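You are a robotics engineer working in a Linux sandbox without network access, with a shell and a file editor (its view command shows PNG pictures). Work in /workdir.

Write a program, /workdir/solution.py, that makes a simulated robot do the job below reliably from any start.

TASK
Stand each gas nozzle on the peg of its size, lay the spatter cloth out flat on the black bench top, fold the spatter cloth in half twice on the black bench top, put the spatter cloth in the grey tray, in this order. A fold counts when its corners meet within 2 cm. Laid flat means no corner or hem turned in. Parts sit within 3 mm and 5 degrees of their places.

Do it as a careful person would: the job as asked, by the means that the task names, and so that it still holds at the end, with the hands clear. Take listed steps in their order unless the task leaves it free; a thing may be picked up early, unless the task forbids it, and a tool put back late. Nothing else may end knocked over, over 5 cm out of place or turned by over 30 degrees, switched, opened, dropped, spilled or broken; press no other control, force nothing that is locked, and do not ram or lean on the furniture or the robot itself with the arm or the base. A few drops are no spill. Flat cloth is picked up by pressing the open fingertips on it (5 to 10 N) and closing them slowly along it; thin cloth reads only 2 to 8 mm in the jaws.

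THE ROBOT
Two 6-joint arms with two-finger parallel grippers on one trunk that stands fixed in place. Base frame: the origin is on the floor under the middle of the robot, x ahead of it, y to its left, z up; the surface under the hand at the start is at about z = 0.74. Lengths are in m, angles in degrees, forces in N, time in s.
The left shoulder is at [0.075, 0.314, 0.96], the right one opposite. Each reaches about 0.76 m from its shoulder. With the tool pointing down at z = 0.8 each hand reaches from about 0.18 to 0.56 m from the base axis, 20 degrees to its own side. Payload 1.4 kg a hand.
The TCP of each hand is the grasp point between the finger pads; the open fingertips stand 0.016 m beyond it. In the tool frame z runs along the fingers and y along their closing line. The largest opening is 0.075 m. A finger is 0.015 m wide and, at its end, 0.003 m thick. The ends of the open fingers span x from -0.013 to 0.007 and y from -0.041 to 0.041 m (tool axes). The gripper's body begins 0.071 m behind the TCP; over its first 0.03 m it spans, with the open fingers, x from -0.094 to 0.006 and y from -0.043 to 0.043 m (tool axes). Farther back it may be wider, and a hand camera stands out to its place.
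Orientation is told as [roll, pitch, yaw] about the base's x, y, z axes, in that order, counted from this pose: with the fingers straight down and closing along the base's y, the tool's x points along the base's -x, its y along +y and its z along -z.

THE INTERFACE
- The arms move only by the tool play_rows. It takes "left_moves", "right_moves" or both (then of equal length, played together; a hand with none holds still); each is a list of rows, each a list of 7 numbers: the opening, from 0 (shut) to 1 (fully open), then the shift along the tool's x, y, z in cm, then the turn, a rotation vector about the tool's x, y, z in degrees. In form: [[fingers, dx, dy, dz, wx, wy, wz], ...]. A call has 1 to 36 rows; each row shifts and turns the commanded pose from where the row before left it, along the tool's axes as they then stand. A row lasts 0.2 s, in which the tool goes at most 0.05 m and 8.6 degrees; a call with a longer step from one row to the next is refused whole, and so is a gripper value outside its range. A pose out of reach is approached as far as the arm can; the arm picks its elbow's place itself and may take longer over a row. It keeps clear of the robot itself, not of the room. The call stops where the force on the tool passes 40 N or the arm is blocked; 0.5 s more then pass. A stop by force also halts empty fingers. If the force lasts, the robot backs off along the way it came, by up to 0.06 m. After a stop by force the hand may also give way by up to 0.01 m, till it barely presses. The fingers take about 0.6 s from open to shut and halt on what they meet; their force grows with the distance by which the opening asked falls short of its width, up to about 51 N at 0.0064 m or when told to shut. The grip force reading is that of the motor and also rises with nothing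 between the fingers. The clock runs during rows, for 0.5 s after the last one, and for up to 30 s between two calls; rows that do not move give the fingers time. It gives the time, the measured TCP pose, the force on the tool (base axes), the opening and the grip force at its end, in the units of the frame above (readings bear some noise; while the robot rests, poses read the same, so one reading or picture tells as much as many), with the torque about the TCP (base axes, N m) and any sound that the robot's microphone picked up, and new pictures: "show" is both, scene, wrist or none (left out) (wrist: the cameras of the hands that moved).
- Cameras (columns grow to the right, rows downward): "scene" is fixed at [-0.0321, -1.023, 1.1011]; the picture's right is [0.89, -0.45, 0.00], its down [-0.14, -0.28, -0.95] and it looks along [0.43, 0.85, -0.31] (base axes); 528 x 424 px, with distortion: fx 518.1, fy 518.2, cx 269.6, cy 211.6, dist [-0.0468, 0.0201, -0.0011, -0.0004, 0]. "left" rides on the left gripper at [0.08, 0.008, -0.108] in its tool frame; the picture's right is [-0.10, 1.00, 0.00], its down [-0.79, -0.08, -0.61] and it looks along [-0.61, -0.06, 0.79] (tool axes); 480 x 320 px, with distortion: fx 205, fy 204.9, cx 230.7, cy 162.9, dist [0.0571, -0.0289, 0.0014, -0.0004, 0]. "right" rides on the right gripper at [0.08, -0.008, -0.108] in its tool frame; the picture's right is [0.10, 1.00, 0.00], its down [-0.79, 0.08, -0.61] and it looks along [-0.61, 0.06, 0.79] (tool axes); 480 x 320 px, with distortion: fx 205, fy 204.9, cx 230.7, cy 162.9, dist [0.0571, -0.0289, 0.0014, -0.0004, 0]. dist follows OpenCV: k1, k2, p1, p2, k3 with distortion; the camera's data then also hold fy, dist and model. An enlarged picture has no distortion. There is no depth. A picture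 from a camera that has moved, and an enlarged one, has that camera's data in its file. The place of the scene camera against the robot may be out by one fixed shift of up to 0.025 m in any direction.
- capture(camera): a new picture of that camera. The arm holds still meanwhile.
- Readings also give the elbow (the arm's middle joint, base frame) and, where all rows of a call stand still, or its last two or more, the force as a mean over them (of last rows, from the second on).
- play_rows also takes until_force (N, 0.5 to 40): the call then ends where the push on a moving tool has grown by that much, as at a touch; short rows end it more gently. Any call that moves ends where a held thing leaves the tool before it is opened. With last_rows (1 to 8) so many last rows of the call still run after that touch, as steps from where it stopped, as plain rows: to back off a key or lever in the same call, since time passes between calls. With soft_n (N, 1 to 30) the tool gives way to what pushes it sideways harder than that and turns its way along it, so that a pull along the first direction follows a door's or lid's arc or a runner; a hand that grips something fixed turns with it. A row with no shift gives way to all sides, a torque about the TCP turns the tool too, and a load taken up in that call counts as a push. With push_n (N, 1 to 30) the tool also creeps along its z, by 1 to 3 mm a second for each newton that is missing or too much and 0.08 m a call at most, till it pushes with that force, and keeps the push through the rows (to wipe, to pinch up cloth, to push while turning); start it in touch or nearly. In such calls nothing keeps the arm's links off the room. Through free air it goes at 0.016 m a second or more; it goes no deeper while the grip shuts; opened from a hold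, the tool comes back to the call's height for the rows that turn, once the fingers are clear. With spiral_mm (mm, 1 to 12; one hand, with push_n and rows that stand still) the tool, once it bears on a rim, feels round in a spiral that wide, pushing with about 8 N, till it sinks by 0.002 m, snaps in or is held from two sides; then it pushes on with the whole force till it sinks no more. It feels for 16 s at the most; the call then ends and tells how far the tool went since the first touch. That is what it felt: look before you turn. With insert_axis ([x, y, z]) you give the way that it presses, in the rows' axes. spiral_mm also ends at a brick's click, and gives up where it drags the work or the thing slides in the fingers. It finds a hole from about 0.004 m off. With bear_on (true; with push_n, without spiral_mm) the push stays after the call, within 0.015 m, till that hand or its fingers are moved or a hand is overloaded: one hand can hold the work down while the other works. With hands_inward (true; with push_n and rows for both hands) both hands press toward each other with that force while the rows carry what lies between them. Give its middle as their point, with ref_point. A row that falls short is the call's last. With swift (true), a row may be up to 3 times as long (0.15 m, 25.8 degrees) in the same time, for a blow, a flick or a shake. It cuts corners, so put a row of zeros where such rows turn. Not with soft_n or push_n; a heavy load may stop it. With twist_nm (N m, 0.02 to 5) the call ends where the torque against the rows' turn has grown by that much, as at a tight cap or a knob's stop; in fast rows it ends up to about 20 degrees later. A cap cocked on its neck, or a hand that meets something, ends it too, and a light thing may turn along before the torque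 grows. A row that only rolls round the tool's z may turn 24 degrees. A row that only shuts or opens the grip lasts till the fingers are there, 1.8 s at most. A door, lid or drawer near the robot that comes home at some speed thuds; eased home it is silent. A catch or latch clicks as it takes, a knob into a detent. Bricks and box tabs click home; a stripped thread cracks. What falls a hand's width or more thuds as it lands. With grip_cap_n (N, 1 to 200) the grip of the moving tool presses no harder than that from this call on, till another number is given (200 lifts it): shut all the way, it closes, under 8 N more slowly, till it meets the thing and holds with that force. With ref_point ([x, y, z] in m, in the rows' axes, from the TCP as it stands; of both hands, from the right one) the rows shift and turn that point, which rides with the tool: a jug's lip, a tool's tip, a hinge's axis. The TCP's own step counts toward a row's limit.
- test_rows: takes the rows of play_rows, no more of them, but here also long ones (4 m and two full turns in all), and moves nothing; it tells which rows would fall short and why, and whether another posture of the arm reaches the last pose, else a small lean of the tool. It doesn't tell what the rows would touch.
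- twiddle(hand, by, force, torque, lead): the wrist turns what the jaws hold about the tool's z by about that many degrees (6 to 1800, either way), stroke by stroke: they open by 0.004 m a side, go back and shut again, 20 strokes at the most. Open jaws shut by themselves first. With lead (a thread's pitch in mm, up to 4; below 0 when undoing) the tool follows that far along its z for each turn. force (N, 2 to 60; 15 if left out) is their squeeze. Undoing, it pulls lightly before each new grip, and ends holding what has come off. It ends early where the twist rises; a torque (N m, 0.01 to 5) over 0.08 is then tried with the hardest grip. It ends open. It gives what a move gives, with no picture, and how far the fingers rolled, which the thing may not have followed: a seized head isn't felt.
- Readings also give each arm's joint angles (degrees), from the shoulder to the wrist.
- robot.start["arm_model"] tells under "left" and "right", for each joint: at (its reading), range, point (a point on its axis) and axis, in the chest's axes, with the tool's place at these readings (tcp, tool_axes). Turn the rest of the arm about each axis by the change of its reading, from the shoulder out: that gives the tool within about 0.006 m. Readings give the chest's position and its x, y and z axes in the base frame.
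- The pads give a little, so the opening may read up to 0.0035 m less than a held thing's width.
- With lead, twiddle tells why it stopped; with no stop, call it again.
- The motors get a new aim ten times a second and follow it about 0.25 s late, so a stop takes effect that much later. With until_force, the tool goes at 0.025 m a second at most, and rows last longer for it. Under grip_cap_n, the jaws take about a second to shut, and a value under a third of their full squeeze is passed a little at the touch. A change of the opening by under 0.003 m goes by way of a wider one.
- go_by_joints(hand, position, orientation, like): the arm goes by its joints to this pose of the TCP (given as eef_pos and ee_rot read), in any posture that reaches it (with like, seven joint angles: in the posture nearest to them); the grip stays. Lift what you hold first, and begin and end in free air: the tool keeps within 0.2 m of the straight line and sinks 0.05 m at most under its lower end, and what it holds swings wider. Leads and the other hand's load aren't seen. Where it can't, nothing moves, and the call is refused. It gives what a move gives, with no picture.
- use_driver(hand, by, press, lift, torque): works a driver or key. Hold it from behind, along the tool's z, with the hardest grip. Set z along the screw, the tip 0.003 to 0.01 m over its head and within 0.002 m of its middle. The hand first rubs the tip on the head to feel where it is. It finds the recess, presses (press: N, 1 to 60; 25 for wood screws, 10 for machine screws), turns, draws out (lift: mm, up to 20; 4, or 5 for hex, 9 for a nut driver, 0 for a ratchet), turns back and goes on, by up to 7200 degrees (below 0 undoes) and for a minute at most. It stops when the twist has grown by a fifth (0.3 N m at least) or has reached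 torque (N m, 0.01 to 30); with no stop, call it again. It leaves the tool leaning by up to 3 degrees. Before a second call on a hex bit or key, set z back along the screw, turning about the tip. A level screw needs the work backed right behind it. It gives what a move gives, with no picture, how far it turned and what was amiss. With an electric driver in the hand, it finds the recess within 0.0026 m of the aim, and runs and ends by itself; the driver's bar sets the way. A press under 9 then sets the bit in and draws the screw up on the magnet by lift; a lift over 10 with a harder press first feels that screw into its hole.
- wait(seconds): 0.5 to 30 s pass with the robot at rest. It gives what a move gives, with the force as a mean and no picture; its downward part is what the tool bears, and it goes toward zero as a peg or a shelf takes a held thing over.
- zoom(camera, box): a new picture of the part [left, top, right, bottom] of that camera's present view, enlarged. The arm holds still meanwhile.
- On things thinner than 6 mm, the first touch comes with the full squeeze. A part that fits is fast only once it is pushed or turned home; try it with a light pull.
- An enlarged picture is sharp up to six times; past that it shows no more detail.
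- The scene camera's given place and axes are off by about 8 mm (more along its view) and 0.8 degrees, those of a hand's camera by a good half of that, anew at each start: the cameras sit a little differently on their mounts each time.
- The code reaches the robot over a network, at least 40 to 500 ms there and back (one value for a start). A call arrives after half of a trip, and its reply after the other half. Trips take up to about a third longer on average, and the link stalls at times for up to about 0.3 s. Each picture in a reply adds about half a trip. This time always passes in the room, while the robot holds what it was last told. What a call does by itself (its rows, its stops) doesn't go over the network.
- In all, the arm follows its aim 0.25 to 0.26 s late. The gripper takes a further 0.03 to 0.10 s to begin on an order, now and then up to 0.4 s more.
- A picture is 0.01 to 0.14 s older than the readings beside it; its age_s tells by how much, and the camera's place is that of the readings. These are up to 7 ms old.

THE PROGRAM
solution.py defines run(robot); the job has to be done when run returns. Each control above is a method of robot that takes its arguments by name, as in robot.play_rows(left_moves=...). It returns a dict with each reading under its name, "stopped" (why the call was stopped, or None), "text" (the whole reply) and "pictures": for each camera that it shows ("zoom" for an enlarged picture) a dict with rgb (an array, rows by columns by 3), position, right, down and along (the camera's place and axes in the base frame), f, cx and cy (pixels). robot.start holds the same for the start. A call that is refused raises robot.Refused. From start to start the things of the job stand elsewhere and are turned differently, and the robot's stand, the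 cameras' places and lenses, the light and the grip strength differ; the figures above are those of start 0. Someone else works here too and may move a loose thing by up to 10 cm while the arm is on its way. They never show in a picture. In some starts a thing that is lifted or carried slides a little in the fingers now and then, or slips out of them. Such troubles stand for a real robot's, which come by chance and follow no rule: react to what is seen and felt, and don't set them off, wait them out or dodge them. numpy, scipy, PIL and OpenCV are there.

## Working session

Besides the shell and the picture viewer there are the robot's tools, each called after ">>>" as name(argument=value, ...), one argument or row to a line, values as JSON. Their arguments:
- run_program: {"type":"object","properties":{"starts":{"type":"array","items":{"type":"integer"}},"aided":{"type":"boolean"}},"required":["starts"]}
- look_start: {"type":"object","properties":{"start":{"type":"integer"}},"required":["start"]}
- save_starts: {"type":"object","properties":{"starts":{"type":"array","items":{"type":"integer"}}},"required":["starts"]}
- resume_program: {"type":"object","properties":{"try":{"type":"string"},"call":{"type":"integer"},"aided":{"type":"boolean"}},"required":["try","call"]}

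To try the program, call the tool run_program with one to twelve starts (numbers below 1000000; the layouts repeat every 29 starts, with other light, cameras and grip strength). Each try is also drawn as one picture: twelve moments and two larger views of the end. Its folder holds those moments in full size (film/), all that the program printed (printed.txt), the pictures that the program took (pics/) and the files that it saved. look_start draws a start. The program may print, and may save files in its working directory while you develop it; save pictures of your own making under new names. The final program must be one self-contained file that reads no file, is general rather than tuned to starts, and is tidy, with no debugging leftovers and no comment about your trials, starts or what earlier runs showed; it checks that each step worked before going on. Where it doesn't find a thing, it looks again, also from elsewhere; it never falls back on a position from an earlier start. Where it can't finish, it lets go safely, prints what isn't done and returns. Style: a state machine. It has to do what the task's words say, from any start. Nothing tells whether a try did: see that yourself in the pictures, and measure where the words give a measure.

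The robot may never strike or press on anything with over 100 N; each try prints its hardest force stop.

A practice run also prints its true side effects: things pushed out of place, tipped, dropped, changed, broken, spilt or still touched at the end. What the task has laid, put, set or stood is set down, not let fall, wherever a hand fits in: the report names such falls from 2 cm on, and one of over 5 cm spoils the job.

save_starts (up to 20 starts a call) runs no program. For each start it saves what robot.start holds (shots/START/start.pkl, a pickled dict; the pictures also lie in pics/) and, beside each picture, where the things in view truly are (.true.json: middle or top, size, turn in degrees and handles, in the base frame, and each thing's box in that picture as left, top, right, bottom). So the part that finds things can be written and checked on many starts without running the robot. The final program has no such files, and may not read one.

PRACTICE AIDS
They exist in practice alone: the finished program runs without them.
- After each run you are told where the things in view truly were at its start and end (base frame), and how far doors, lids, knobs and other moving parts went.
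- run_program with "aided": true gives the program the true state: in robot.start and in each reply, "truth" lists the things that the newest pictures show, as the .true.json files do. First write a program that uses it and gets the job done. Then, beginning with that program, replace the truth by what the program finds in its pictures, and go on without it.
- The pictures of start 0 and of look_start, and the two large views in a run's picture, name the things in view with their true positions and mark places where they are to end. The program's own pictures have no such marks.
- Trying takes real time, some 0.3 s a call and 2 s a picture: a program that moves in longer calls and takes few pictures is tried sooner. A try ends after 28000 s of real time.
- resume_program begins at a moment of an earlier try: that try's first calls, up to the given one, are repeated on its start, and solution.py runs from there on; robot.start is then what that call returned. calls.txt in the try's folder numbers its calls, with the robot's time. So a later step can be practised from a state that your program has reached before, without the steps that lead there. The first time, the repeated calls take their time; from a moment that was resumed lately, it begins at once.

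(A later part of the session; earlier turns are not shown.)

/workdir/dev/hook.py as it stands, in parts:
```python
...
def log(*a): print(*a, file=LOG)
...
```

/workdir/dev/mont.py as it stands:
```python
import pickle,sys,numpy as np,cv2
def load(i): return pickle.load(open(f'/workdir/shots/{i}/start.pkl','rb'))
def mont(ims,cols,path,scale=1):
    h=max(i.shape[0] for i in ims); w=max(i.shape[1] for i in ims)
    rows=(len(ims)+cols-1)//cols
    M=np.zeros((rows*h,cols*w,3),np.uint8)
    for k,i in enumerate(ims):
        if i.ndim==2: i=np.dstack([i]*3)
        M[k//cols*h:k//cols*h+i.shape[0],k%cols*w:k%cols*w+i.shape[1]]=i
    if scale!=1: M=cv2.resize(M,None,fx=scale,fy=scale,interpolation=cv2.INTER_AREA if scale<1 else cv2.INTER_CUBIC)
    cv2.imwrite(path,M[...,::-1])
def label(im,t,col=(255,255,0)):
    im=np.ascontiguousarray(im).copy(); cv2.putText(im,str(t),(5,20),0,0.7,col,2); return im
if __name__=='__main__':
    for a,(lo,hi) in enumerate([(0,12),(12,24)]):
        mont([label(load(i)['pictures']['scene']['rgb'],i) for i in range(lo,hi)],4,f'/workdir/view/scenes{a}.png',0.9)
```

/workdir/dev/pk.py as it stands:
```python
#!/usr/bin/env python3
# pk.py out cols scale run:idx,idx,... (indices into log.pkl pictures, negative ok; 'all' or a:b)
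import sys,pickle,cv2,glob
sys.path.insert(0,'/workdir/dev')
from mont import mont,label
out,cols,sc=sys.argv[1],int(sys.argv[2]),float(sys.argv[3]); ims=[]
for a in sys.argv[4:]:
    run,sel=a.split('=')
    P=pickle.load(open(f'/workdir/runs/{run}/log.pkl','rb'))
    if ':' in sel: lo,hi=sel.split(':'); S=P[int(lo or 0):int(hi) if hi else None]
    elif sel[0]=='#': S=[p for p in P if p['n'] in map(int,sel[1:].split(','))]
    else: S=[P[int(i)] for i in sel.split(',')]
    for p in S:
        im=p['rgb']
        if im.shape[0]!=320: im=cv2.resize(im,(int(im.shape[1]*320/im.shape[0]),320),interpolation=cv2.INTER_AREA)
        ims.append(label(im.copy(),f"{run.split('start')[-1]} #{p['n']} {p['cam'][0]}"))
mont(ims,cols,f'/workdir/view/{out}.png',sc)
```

View /workdir/view/a.png

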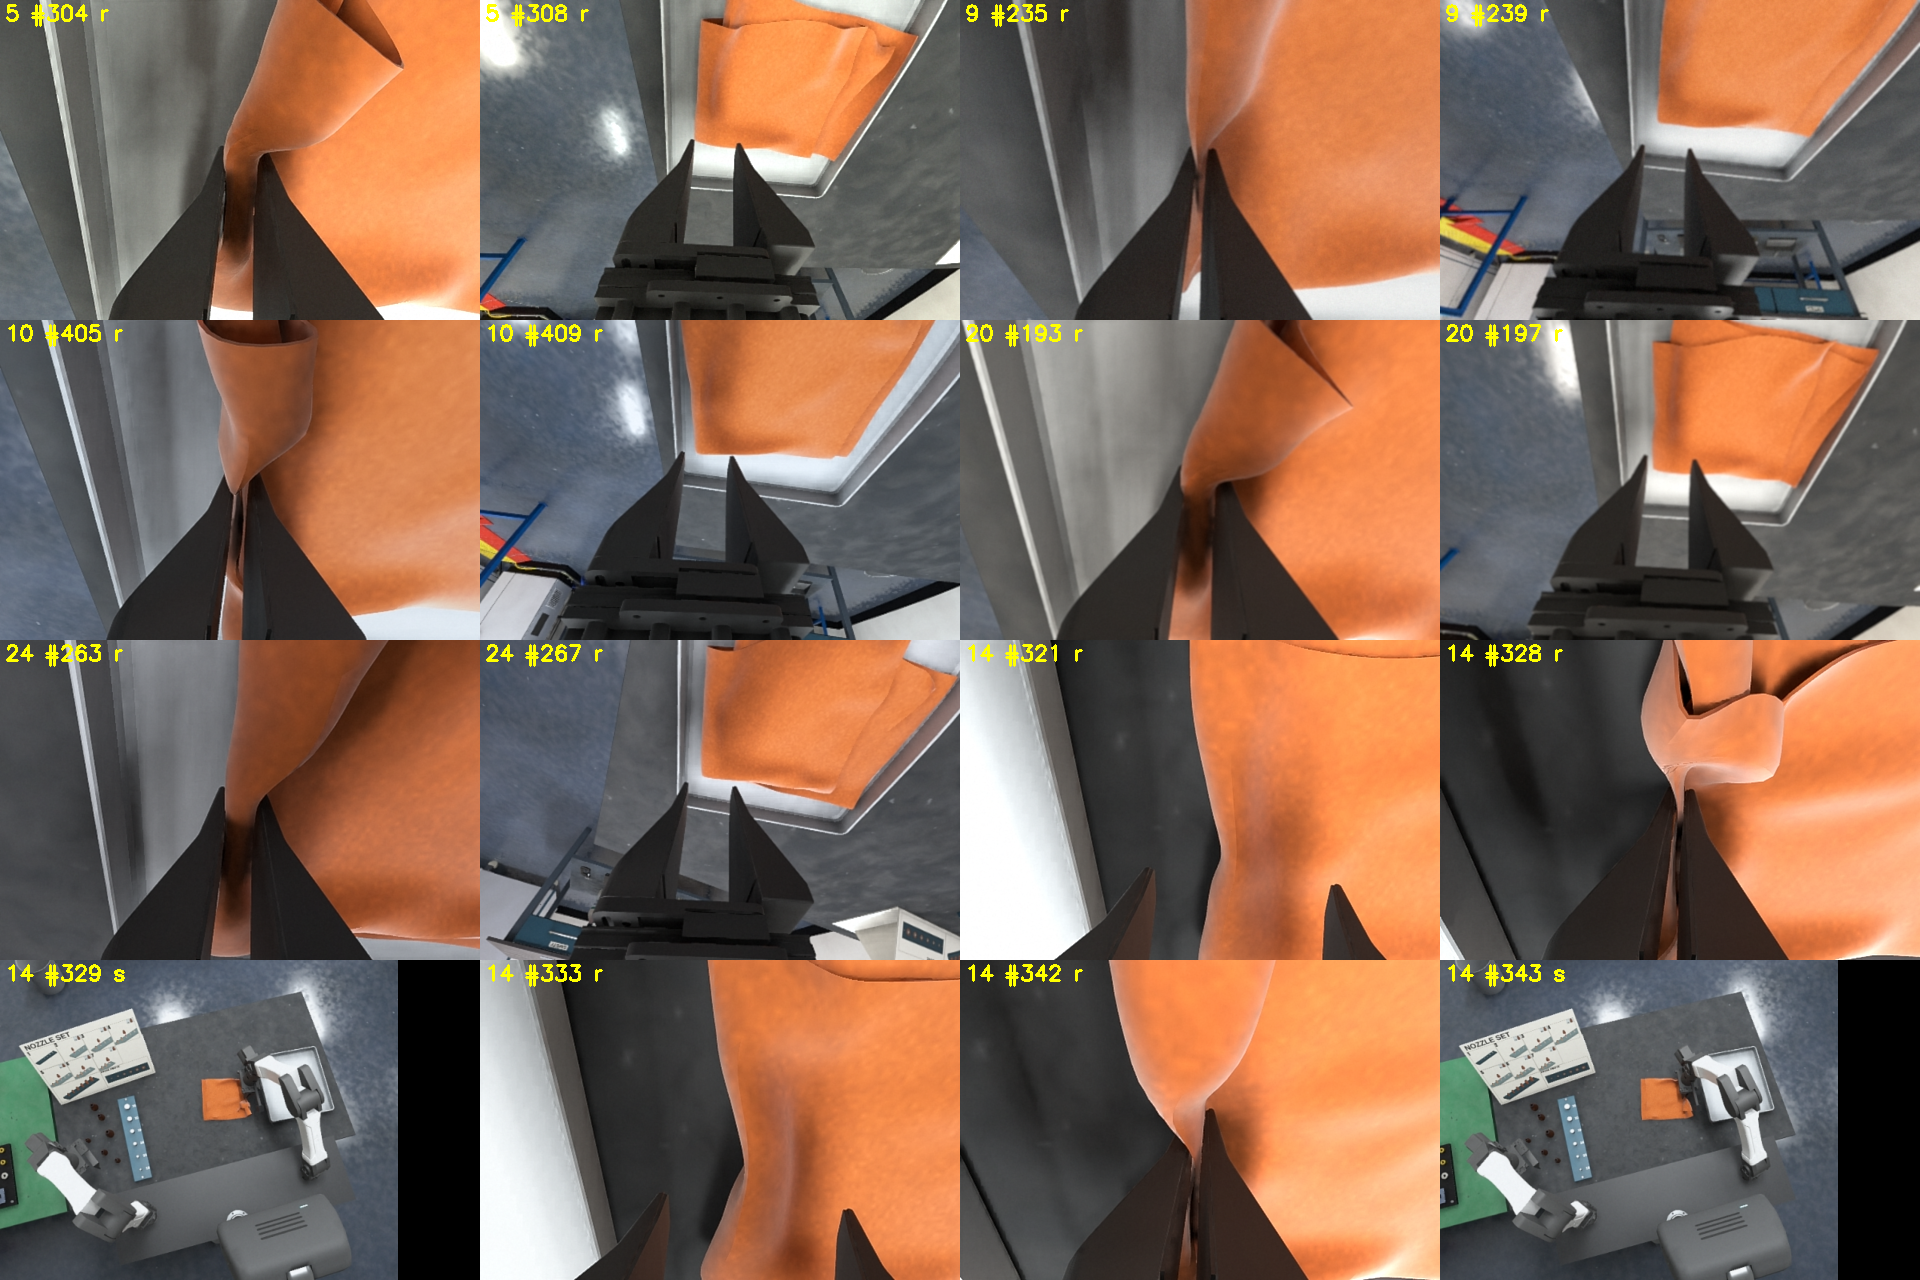

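```bash
cd /workdir; python - <<'E'
import pickle
for s in (3,6,17):
    P=pickle.load(open(f'runs/076_start{s}/log.pkl','rb'))
    print(s,' '.join(f"{p['n']}{p['cam'][0]}{'z' if p['box'] else ''}" for p in P if p['n']<112))
print([t for t in P[-1]['truth'] if 'tray' in t['name']])
E
grep -A1 -E "hang|held|laid" runs/076_start{3,6}/log.txt | grep -E "corners|hang \[" | head -24 | cut -c14-
```

```text
3 1l 2r 5r 8l 9l 10s 12lz 23rz 34s 37lz 38rz 39s 44l 45l 46s 48lz 50lz 52lz 54lz 55lz 56rz 57s 62l 63l 64s 66lz 68lz 70lz 72lz 73lz 74rz 75s 80l 81l 82s 84lz 86lz 88lz 90lz 91lz 92rz 93s 98l 99l 100s 102lz 104lz 106lz 108lz 109lz 110rz 111s
6 1l 2r 5r 8l 9l 10s 12lz 21rz 32s 35lz 36rz 37s 42l 43l 45l 46l 48l 49l 51l 52l 53s 55lz 56rz 66s 69lz 70rz 71s 74lz 75rz 77rz 79rz 81rz 92l 93l 95l 96l 98l 99l 101l 102l 103s 105lz 106rz
17 1l 2r 5r 8l 9l 10s 12lz 23rz 36s 39lz 40rz 41s 46l 47l 49l 50l 52l 53l 55l 56l 57s 59lz 60rz 75s 78lz 79rz 80s 83lz 84rz 97l 98l 100l 101l 103l 104l 106l 107l 108s
[{'name': 'grey tray', 'top': [0.437, -0.46, 0.744], 'size': [0.254, 0.274], 'yaw': -85.0}, {'name': 'grey tray', 'centre': [0.437, -0.46, 0.757], 'size': [0.27, 0.29, 0.035], 'yaw': -85.0, 'tilt': 0, 'foot_top_z': [0.74, 0.775]}]
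t3/log.txt-   corners [[652, 230, 1069], [647, -95, 1045], [683, -141, 794], [656, 265, 763]]
t3/log.txt:  hang [[638, 242, 1062], [637, -93, 1059]] [56, 55]
t3/log.txt-   corners [[380, 229, 745], [300, -111, 741], [607, -135, 746], [602, 300, 741]]
t3/log.txt-   corners [[377, 230, 742], [276, -148, 741], [621, -135, 746], [593, 298, 741]]
t3/log.txt-   corners [[377, 230, 742], [276, -148, 741], [621, -135, 746], [593, 298, 741]]
t3/log.txt-   corners [[377, 230, 742], [276, -148, 741], [621, -135, 746], [593, 298, 741]]
t3/log.txt-   corners [[377, 230, 742], [276, -148, 741], [621, -135, 746], [593, 298, 741]]
t6/log.txt-   corners [[661, 195, 1063], [659, -143, 1038], [716, -204, 789], [690, 200, 758]]
t6/log.txt:  hang [[645, 199, 1058], [648, -152, 1058]] [56, 56]
t6/log.txt-   corners [[383, 198, 742], [303, -161, 741], [609, -207, 741], [623, 231, 741]]
t6/log.txt-   corners [[650, 183, 1031], [657, -114, 1021], [651, -202, 760], [665, 219, 750]]
t6/log.txt:  hang [[644, 180, 1046], [646, -137, 1049]] [55, 55]
t6/log.txt-   corners [[297, 193, 741], [329, -95, 741], [611, -190, 741], [631, 233, 741]]
t6/log.txt-   corners [[634, 167, 1023], [626, -106, 1019], [644, -162, 752], [671, 202, 759]]
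t6/log.txt:  hang [[643, 163, 1042], [643, -119, 1048]] [54, 55]
t6/log.txt-   corners [[292, 167, 743], [315, -95, 741], [620, -196, 741], [630, 215, 741]]
t6/log.txt-   corners [[632, 166, 1033], [652, -112, 1001], [742, -151, 780], [672, 195, 769]]
t6/log.txt:  hang [[644, 162, 1045], [645, -118, 1048]] [54, 55]
t6/log.txt-   corners [[293, 166, 750], [343, -92, 741], [636, -158, 741], [629, 210, 741]]
t6/log.txt-   corners [[638, 189, 1041], [645, -159, 1031], [684, -152, 746], [665, 223, 770]]
t6/log.txt:  hang [[647, 184, 1048], [646, -133, 1050]] [54, 55]
t6/log.txt-   corners [[299, 181, 752], [338, -126, 743], [631, -179, 743], [622, 222, 741]]
```

```bash
cd /workdir; python dev/pk.py a 4 1 076_start3=#9,23,34,37,38,39,45,48 076_start6=#35,36,43,56,69,70,93,106 076_start17=#47,98,101,104
```

```text
(no output)
```

View /workdir/view/a.png

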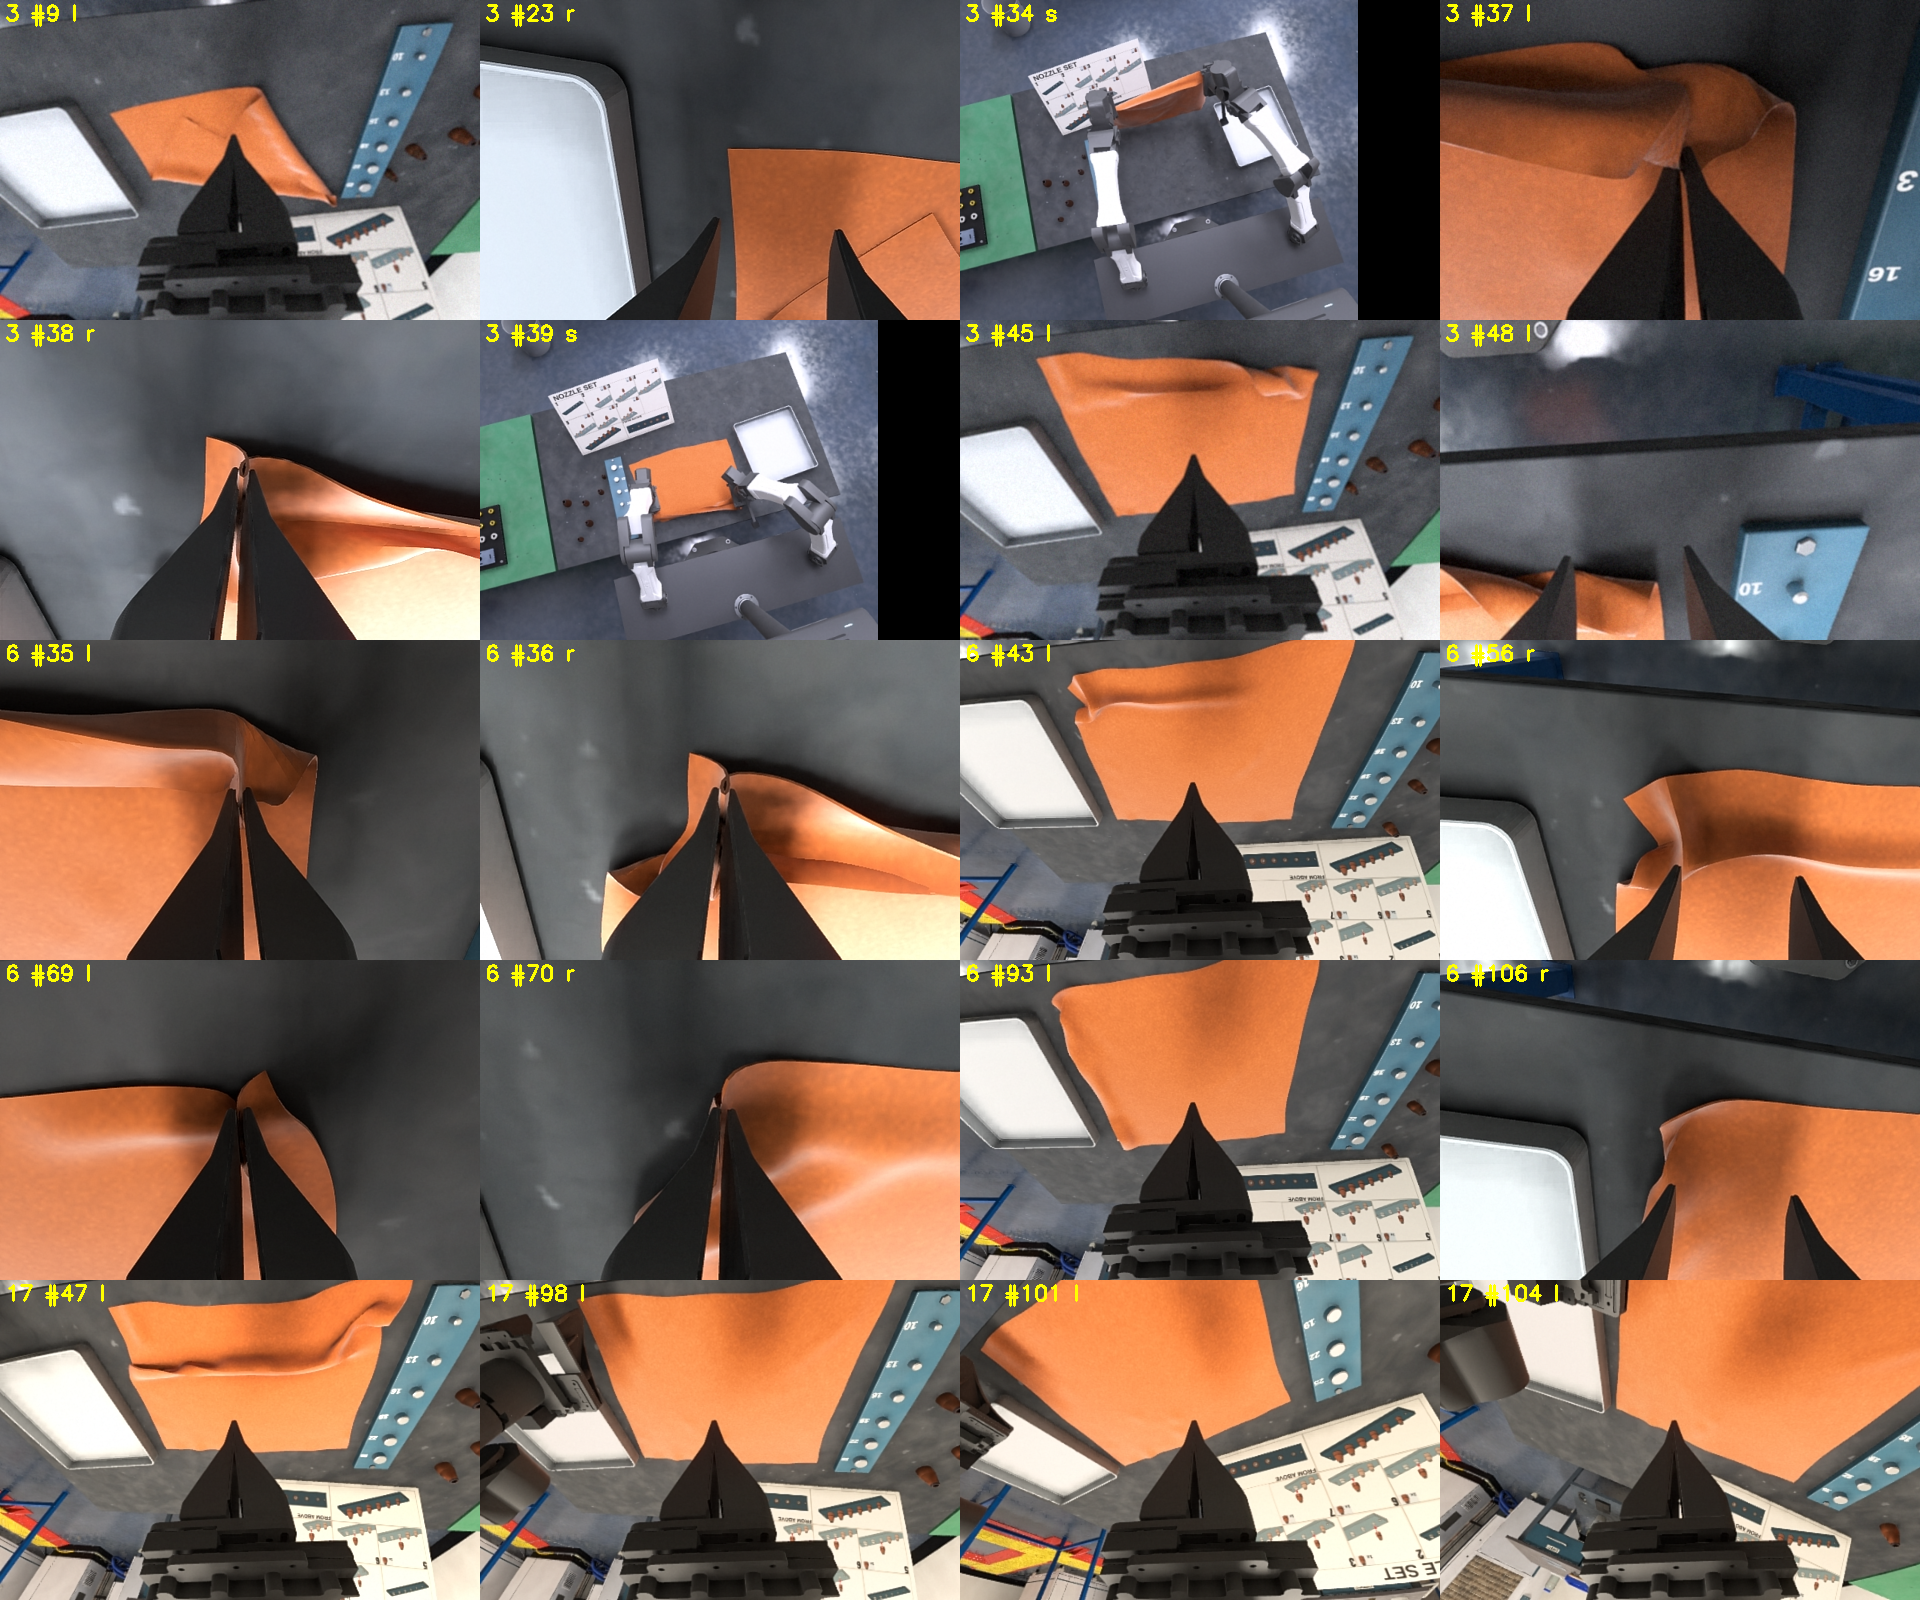

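```bash
cd /workdir; sed -n '/^class View/,/^class Grid/p' src/20_vision.py | head -90; grep -n "^def \|^class " src/20_vision.py; sed -n '/^def gripper_bodies/,/^def finger_shift/p' src/20_vision.py; grep -E "^#(19[6-9]|20[01]) " runs/076_start1/log.txt | cut -c1-330
```

```text
class View:
    """An undistorted picture with the place (p) and axes (R) of its camera."""

    def __init__(self, picture):
        self.f = float(picture['f'])
        self.centre = np.array([picture['cx'], picture['cy']], float)
        self.p = np.array(picture['position'], float)
        axes = np.array([picture['right'], picture['down'], picture['along']]).T
        self.R = Rotation.from_matrix(axes).as_matrix()
        self.rgb = np.ascontiguousarray(picture['rgb'])
        self.size = np.array(self.rgb.shape[1::-1])
        if 'dist' in picture:
            ideal = np.array([[self.f, 0, self.centre[0]], [0, self.f, self.centre[1]], [0, 0, 1]])
            real = ideal.copy()
            real[1, 1] = picture.get('fy', self.f)
            maps = cv2.initUndistortRectifyMap(real, np.array(picture['dist'], float), None, ideal,
                                               tuple(self.size), cv2.CV_32FC1)
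            self.rgb = cv2.remap(self.rgb, *maps, cv2.INTER_CUBIC, borderMode=cv2.BORDER_REPLICATE)
        red, green, blue = cv2.split(cv2.GaussianBlur(self.rgb.astype(np.float32), (0, 0), 0.8))
        warmth = (red - blue) / (red + blue + 20)
        self.light = np.log(red + green + blue + 30)
        grey = (np.abs(warmth) < 0.2) & (self.light < 6.1)
        self.warmth = warmth - (np.median(warmth[grey]) if grey.sum() > 2000 else 0.0)
        self.redness = (red - green) / (red + green + 20)
        self.hidden = np.zeros(self.light.shape, np.uint8)

    def local(self, points):
        return (np.atleast_2d(points) - self.p) @ self.R

    def flatten(self, local):
        return self.f * local[:, :2] / np.maximum(local[:, 2:], 1e-3) + self.centre

    def pixels(self, points):
        return self.flatten(self.local(points))

    def on_plane(self, pixels, z):
        pixels = np.atleast_2d(pixels)
        rays = np.c_[(pixels - self.centre) / self.f, np.ones(len(pixels))] @ self.R.T
        return self.p + rays * (z - self.p[2]) / np.minimum(rays[:, 2:], -1e-3)

    def shows(self, points, margin=2):
        pixels = self.pixels(points)
        inside = ((pixels >= margin) & (pixels < self.size - 1 - margin)).all(1)
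        cells = pixels[inside].round().astype(int)
        inside[inside] = self.hidden[cells[:, 1], cells[:, 0]] == 0
        return inside

    def hide(self, body):
        """Marks what a convex body covers."""
        ahead = body[self.local(body)[:, 2] > 0.005]
        if len(ahead) > 2:
            pixels = np.clip(self.pixels(ahead), -20000, 20000).round().astype(np.int32)
            cv2.fillConvexPoly(self.hidden, cv2.convexHull(pixels), 1)

    def pale(self):
        """How much lighter than the bench top each pixel is, and which ones have no colour."""
        plain = (np.abs(self.warmth) < 0.07) & (self.hidden == 0)
        bench = np.percentile(self.light[plain], 35) if plain.any() else np.inf
        return self.light - bench, plain

    def from_above(self, image, grid, z):
        """The image on a level plane, and where on that plane it is really seen."""
        points = grid.points(z)
        pixels = self.pixels(points).astype(np.float32).reshape(*grid.shape, 2)
        return (cv2.remap(image, pixels, None, cv2.INTER_LINEAR),
                self.shows(points).reshape(grid.shape))


class Grid:
5:class View:
73:class Grid:
91:def best_box(view, votes, grid, z, size, yaws):
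107:def outline(view, vertices, R, t, gap):
129:def seek_edges(image, pixels, normals, reach, least):
141:def robust_steps(misfit, x, sigma, scale):
153:class Fit:
198:def finger_outline(opening):
211:def finger_shift(view, light, R, t, opening):
236:def gripper_bodies(opening):
249:def gripper_points(opening):
266:class Strip:
308:def spot_strip(view):
319:def nozzle_radius(size):
323:def nozzle_height(size):
327:def nozzle_rings(size):
336:class Nozzle:
363:def brown_spots(view, z=BENCH):
378:def standing_nozzle(view, place, z=BENCH, sizes=SIZES):
def gripper_bodies(opening):
    """Convex pieces that cover the fingers and the gripper's body (tool axes)."""
    lower = np.array([[0.007, 0, 0.016], [0.007, 0.003, 0.016], [-0.007, 0, 0.016],
                      [0.007, 0.008, -0.012], [-0.028, 0, -0.012], [-0.028, 0.004, -0.012]])
    upper = np.array([[0.008, 0, -0.06], [0.008, 0.029, -0.06], [-0.075, 0, -0.06],
                      [-0.075, 0.012, -0.06], [0.006, 0.022, -0.08], [-0.09, 0, -0.075]])
    pieces = [lower, np.vstack([lower[3:], [[0.007, 0, -0.012]], upper])]
    body = np.array([[x, y, z] for x in (-0.094, 0.008) for y in (-0.05, 0.05)
                     for z in (-0.068, -0.1)])
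    return [(piece + [0, opening / 2, 0]) * [1, side, 1]
            for piece in pieces for side in (-1, 1)] + [body]


def gripper_points(opening):
    """Points all through the fingers, the gripper's body and its camera (tool axes)."""
    camera = np.array([[x, y, z] for x in (0.03, 0.105) for y in (-0.03, 0.03)
                       for z in (-0.09, -0.135)])
    return np.vstack([np.linspace(body[:, None], body[None], 7).reshape(-1, 3)
                      for body in gripper_bodies(opening) + [camera]])


# ---------------------------------------------------------------- the peg strip

PLATE_BODY = np.array([[x, y, z] for x in np.linspace(-PLATE[0] / 2, PLATE[0] / 2, 36)
                       for y in (-PLATE[1] / 2, PLATE[1] / 2) for z in (0, PLATE[2])])
PEG_HEADS = [np.vstack([ring(size / 2000 - 0.00035, PLATE[2] + PEG_HEIGHT - 0.0019, x),
                        ring(size / 2000 - 0.00125, PLATE[2] + PEG_HEIGHT, x)])
             for size, x in PEG_X.items()]


class Strip:
    """Where the peg strip lies; its own x runs from the smallest peg to the largest."""

    def __init__(self, x, y, yaw):
        self.pose = np.array([x, y, yaw])
        self.p, self.R = np.array([x, y, BENCH]), turn(UP * yaw)

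    def point(self, x, y=0.0, z=0.0):
        return self.p + self.R @ [x, y, z]

    def seat(self, size):
        return self.point(PEG_X[size], 0.0, PLATE[2])

    def space(self):
        """Points round the strip with the nozzles on it."""
        return np.array([self.point(x, y * wide, z) for x in np.linspace(-0.16, 0.16, 17)
                         for y in (-1, 1) for wide, z in ((0.022, PLATE[2]), (0.014, 0.06))])

    def covers(self, point, margin=0.0):
        return bool((np.abs((point - self.p) @ self.R)[:2] < PLATE[:2] / 2 + margin).all())

    def fit(self, view, sigma, reaches, x=None):
        """Fits the correction of the camera's pose that puts the strip on its picture."""
        view = copy.copy(view)
        brown = cv2.dilate((view.warmth > 0.22).astype(np.uint8), np.ones((7, 7)))
        view.hidden = view.hidden | brown
        parts = [(PLATE_BODY, -view.warmth, 0.012, 8, 1.0)]
        parts += [(head, view.warmth, 0.012, 3, 1.0) for head in PEG_HEADS]

        def placing(x):
            back = (turn(x[3:]) @ view.R).T
            return back @ self.R, back @ (self.p - view.p - x[:3])

        return Fit(view, parts, placing, np.repeat(sigma, 3), reaches, x)

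    def search(self, view, sigma):
        """Like fit, for a camera whose pose may be degrees out."""
        starts = [np.r_[0, 0, 0, x, y, 0] * sigma[1] for x in (-1, 0, 1) for y in (-1, 0, 1)]
        fits = [self.fit(view, sigma, (14, 9, 6, 4, 2), x) for x in starts]
        return max(fits, key=lambda fit: fit.hits)


def spot_strip(view):
    """A rough place of the strip: the best match of a blue bar in the view from above."""
    grid = Grid(view.p[:2] - 0.55, view.p[:2] + 0.55, 0.005)
    blue = (view.warmth < -0.06) & (view.redness < -0.04) & (view.light > 5.0)
    votes = blue - 0.3 * (np.abs(view.warmth) < 0.06)
    match, place, yaw = best_box(view, votes, grid, BENCH + PLATE[2], PLATE, range(-90, 90, 6))
    return Strip(*place, np.radians(yaw)) if match > 0.3 else None


# ---------------------------------------------------------------- nozzles

def nozzle_radius(size):
    return size / 2000 + 0.0033


def nozzle_height(size):
    return 0.024 + 0.0009 * size


def nozzle_rings(size):
    """Foot, shoulder, neck and mouth of a nozzle, and the bore in its mouth."""
    radius, height = nozzle_radius(size), nozzle_height(size)
    neck = 0.48 * radius + 0.0015
    body = np.vstack([ring(radius - 0.0004, 0.0), ring(radius, 0.39 * height),
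                      ring(neck, height - 0.003), ring(neck - 0.0009, height)])
    return body, ring(0.342 * radius, height)


class Nozzle:
    """A nozzle as fitted to a picture: the middle of its foot (p) and its axis."""

    def __init__(self, view, size, p, axis, sigma, reaches):
        body, bore = nozzle_rings(size)
        parts = [(body, view.warmth, 0.02, 2.5, nozzle_height(size) - 0.0035)]
        if unit(view.p - p) @ axis > 0.25:
            parts.append((bore, -view.light, 0.06, 2.5, 1.0))
        axes = Rotation.align_vectors([axis], [UP])[0].as_matrix()
        middle = UP * nozzle_height(size) / 2
        centre = p + axes @ middle

        def placing(x):
            R = turn(x[3:]) @ axes
            return view.R.T @ R, view.R.T @ (centre + x[:3] - R @ middle - view.p)

        fit = Fit(view, parts, placing, sigma, reaches)
        self.size, self.axis = size, turn(fit.x[3:]) @ axis
        self.centre = centre + fit.x[:3]
        self.p = self.centre - self.axis * middle[2]
        self.share, self.hits, self.spread = fit.share, fit.hits, fit.spread

    @property
    def fits(self):
        return self.share > 0.55 and self.hits > 25


def brown_spots(view, z=BENCH):
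    """Places where something of a nozzle's colour and bulk is seen."""
    brown = (view.warmth > 0.12) & (view.redness > 0.06) & (view.hidden == 0)
    brown = cv2.morphologyEx(brown.astype(np.uint8), cv2.MORPH_OPEN, np.ones((3, 3)))
    count, labels, boxes, middles = cv2.connectedComponentsWithStats(brown)
    spots = []
    for k in range(1, count):
        place = view.on_plane(middles[k], z + 0.015)[0]
        area = boxes[k, 4] * (view.local(place)[0, 2] / view.f) ** 2
        if length(place - view.p) < 0.55 and 0.00006 < area < 0.0035:
            if np.median(view.light[labels == k]) < 5.9:
                spots.append(place)
    return spots


def standing_nozzle(view, place, z=BENCH, sizes=SIZES):
    """The best fit of an upright nozzle near this place."""
    reach = np.clip(0.007 * view.f / length(place - view.p), 4, 30)
    sigma = [0.01, 0.01, 0.001, 0.005, 0.005, 0.005]
    reaches = (reach, reach * 0.6, max(2.5, reach * 0.3), 2.5)
    return max((Nozzle(view, size, at(place, z), UP, sigma, reaches) for size in sizes),
               key=lambda nozzle: nozzle.hits * nozzle.share)
#196 t=326.2 capture {'camera': 'scene'}
#196 held sides [41, 10, 64, 32] c0 [505, 85, 14] 0.27 46
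#196 held [3.6,5.0] [[42,23],[40,28]] half [236,251] L [-32,-27] z [14,46] far 543
#197 t=329.6 play_rows {'right_moves': 4} | r [0.4498, -0.0384, 0.7763] [-0.9, -29.5, 64.9] F[-1.3, -0.8, -0.1] w0.0227 0.0
#198 t=332.9 play_rows {'right_moves': 12} | r [0.4903, -0.0641, 0.8561] [-0.1, -27.7, 64.0] F[1.3, 1.9, -0.6] w0.0227 0.1
#199 t=336.2 play_rows {'right_moves': 12} | r [0.3883, 0.0888, 0.8533] [-0.9, -32.7, 65.4] F[-0.9, -0.7, -0.5] w0.0 39.9 {'right hand out of reach, approached as far as the arm can': 'row 12 (row 12: the arm would meet the other arm; short by 0.022 m and 0.0 degrees)'}
#200 t=337.3 play_rows {'right_moves': 2} | r [0.3883, 0.0889, 0.8533] [-0.9, -32.7, 65.4] F[-2.3, -1.6, 0.0] w0.0 40.4 {'right hand out of reach, approached as far as the arm can': 'row 1 (row 1: the arm would meet the other arm; short by 0.015 m and 1.0 degrees)'}
#201 t=338.6 play_rows {'right_moves': 2} | r [0.3883, 0.0891, 0.8534] [-0.9, -32.7, 65.4] F[-0.7, -1.5, 0.9] w0.0 40.5 {'right hand out of reach, approached as far as the arm can': 'row 1 (row 1: the arm would meet the other arm; short by 0.016 m and 1.0 degrees)'}
#201 TROUBLE the hands do not get to their places
```

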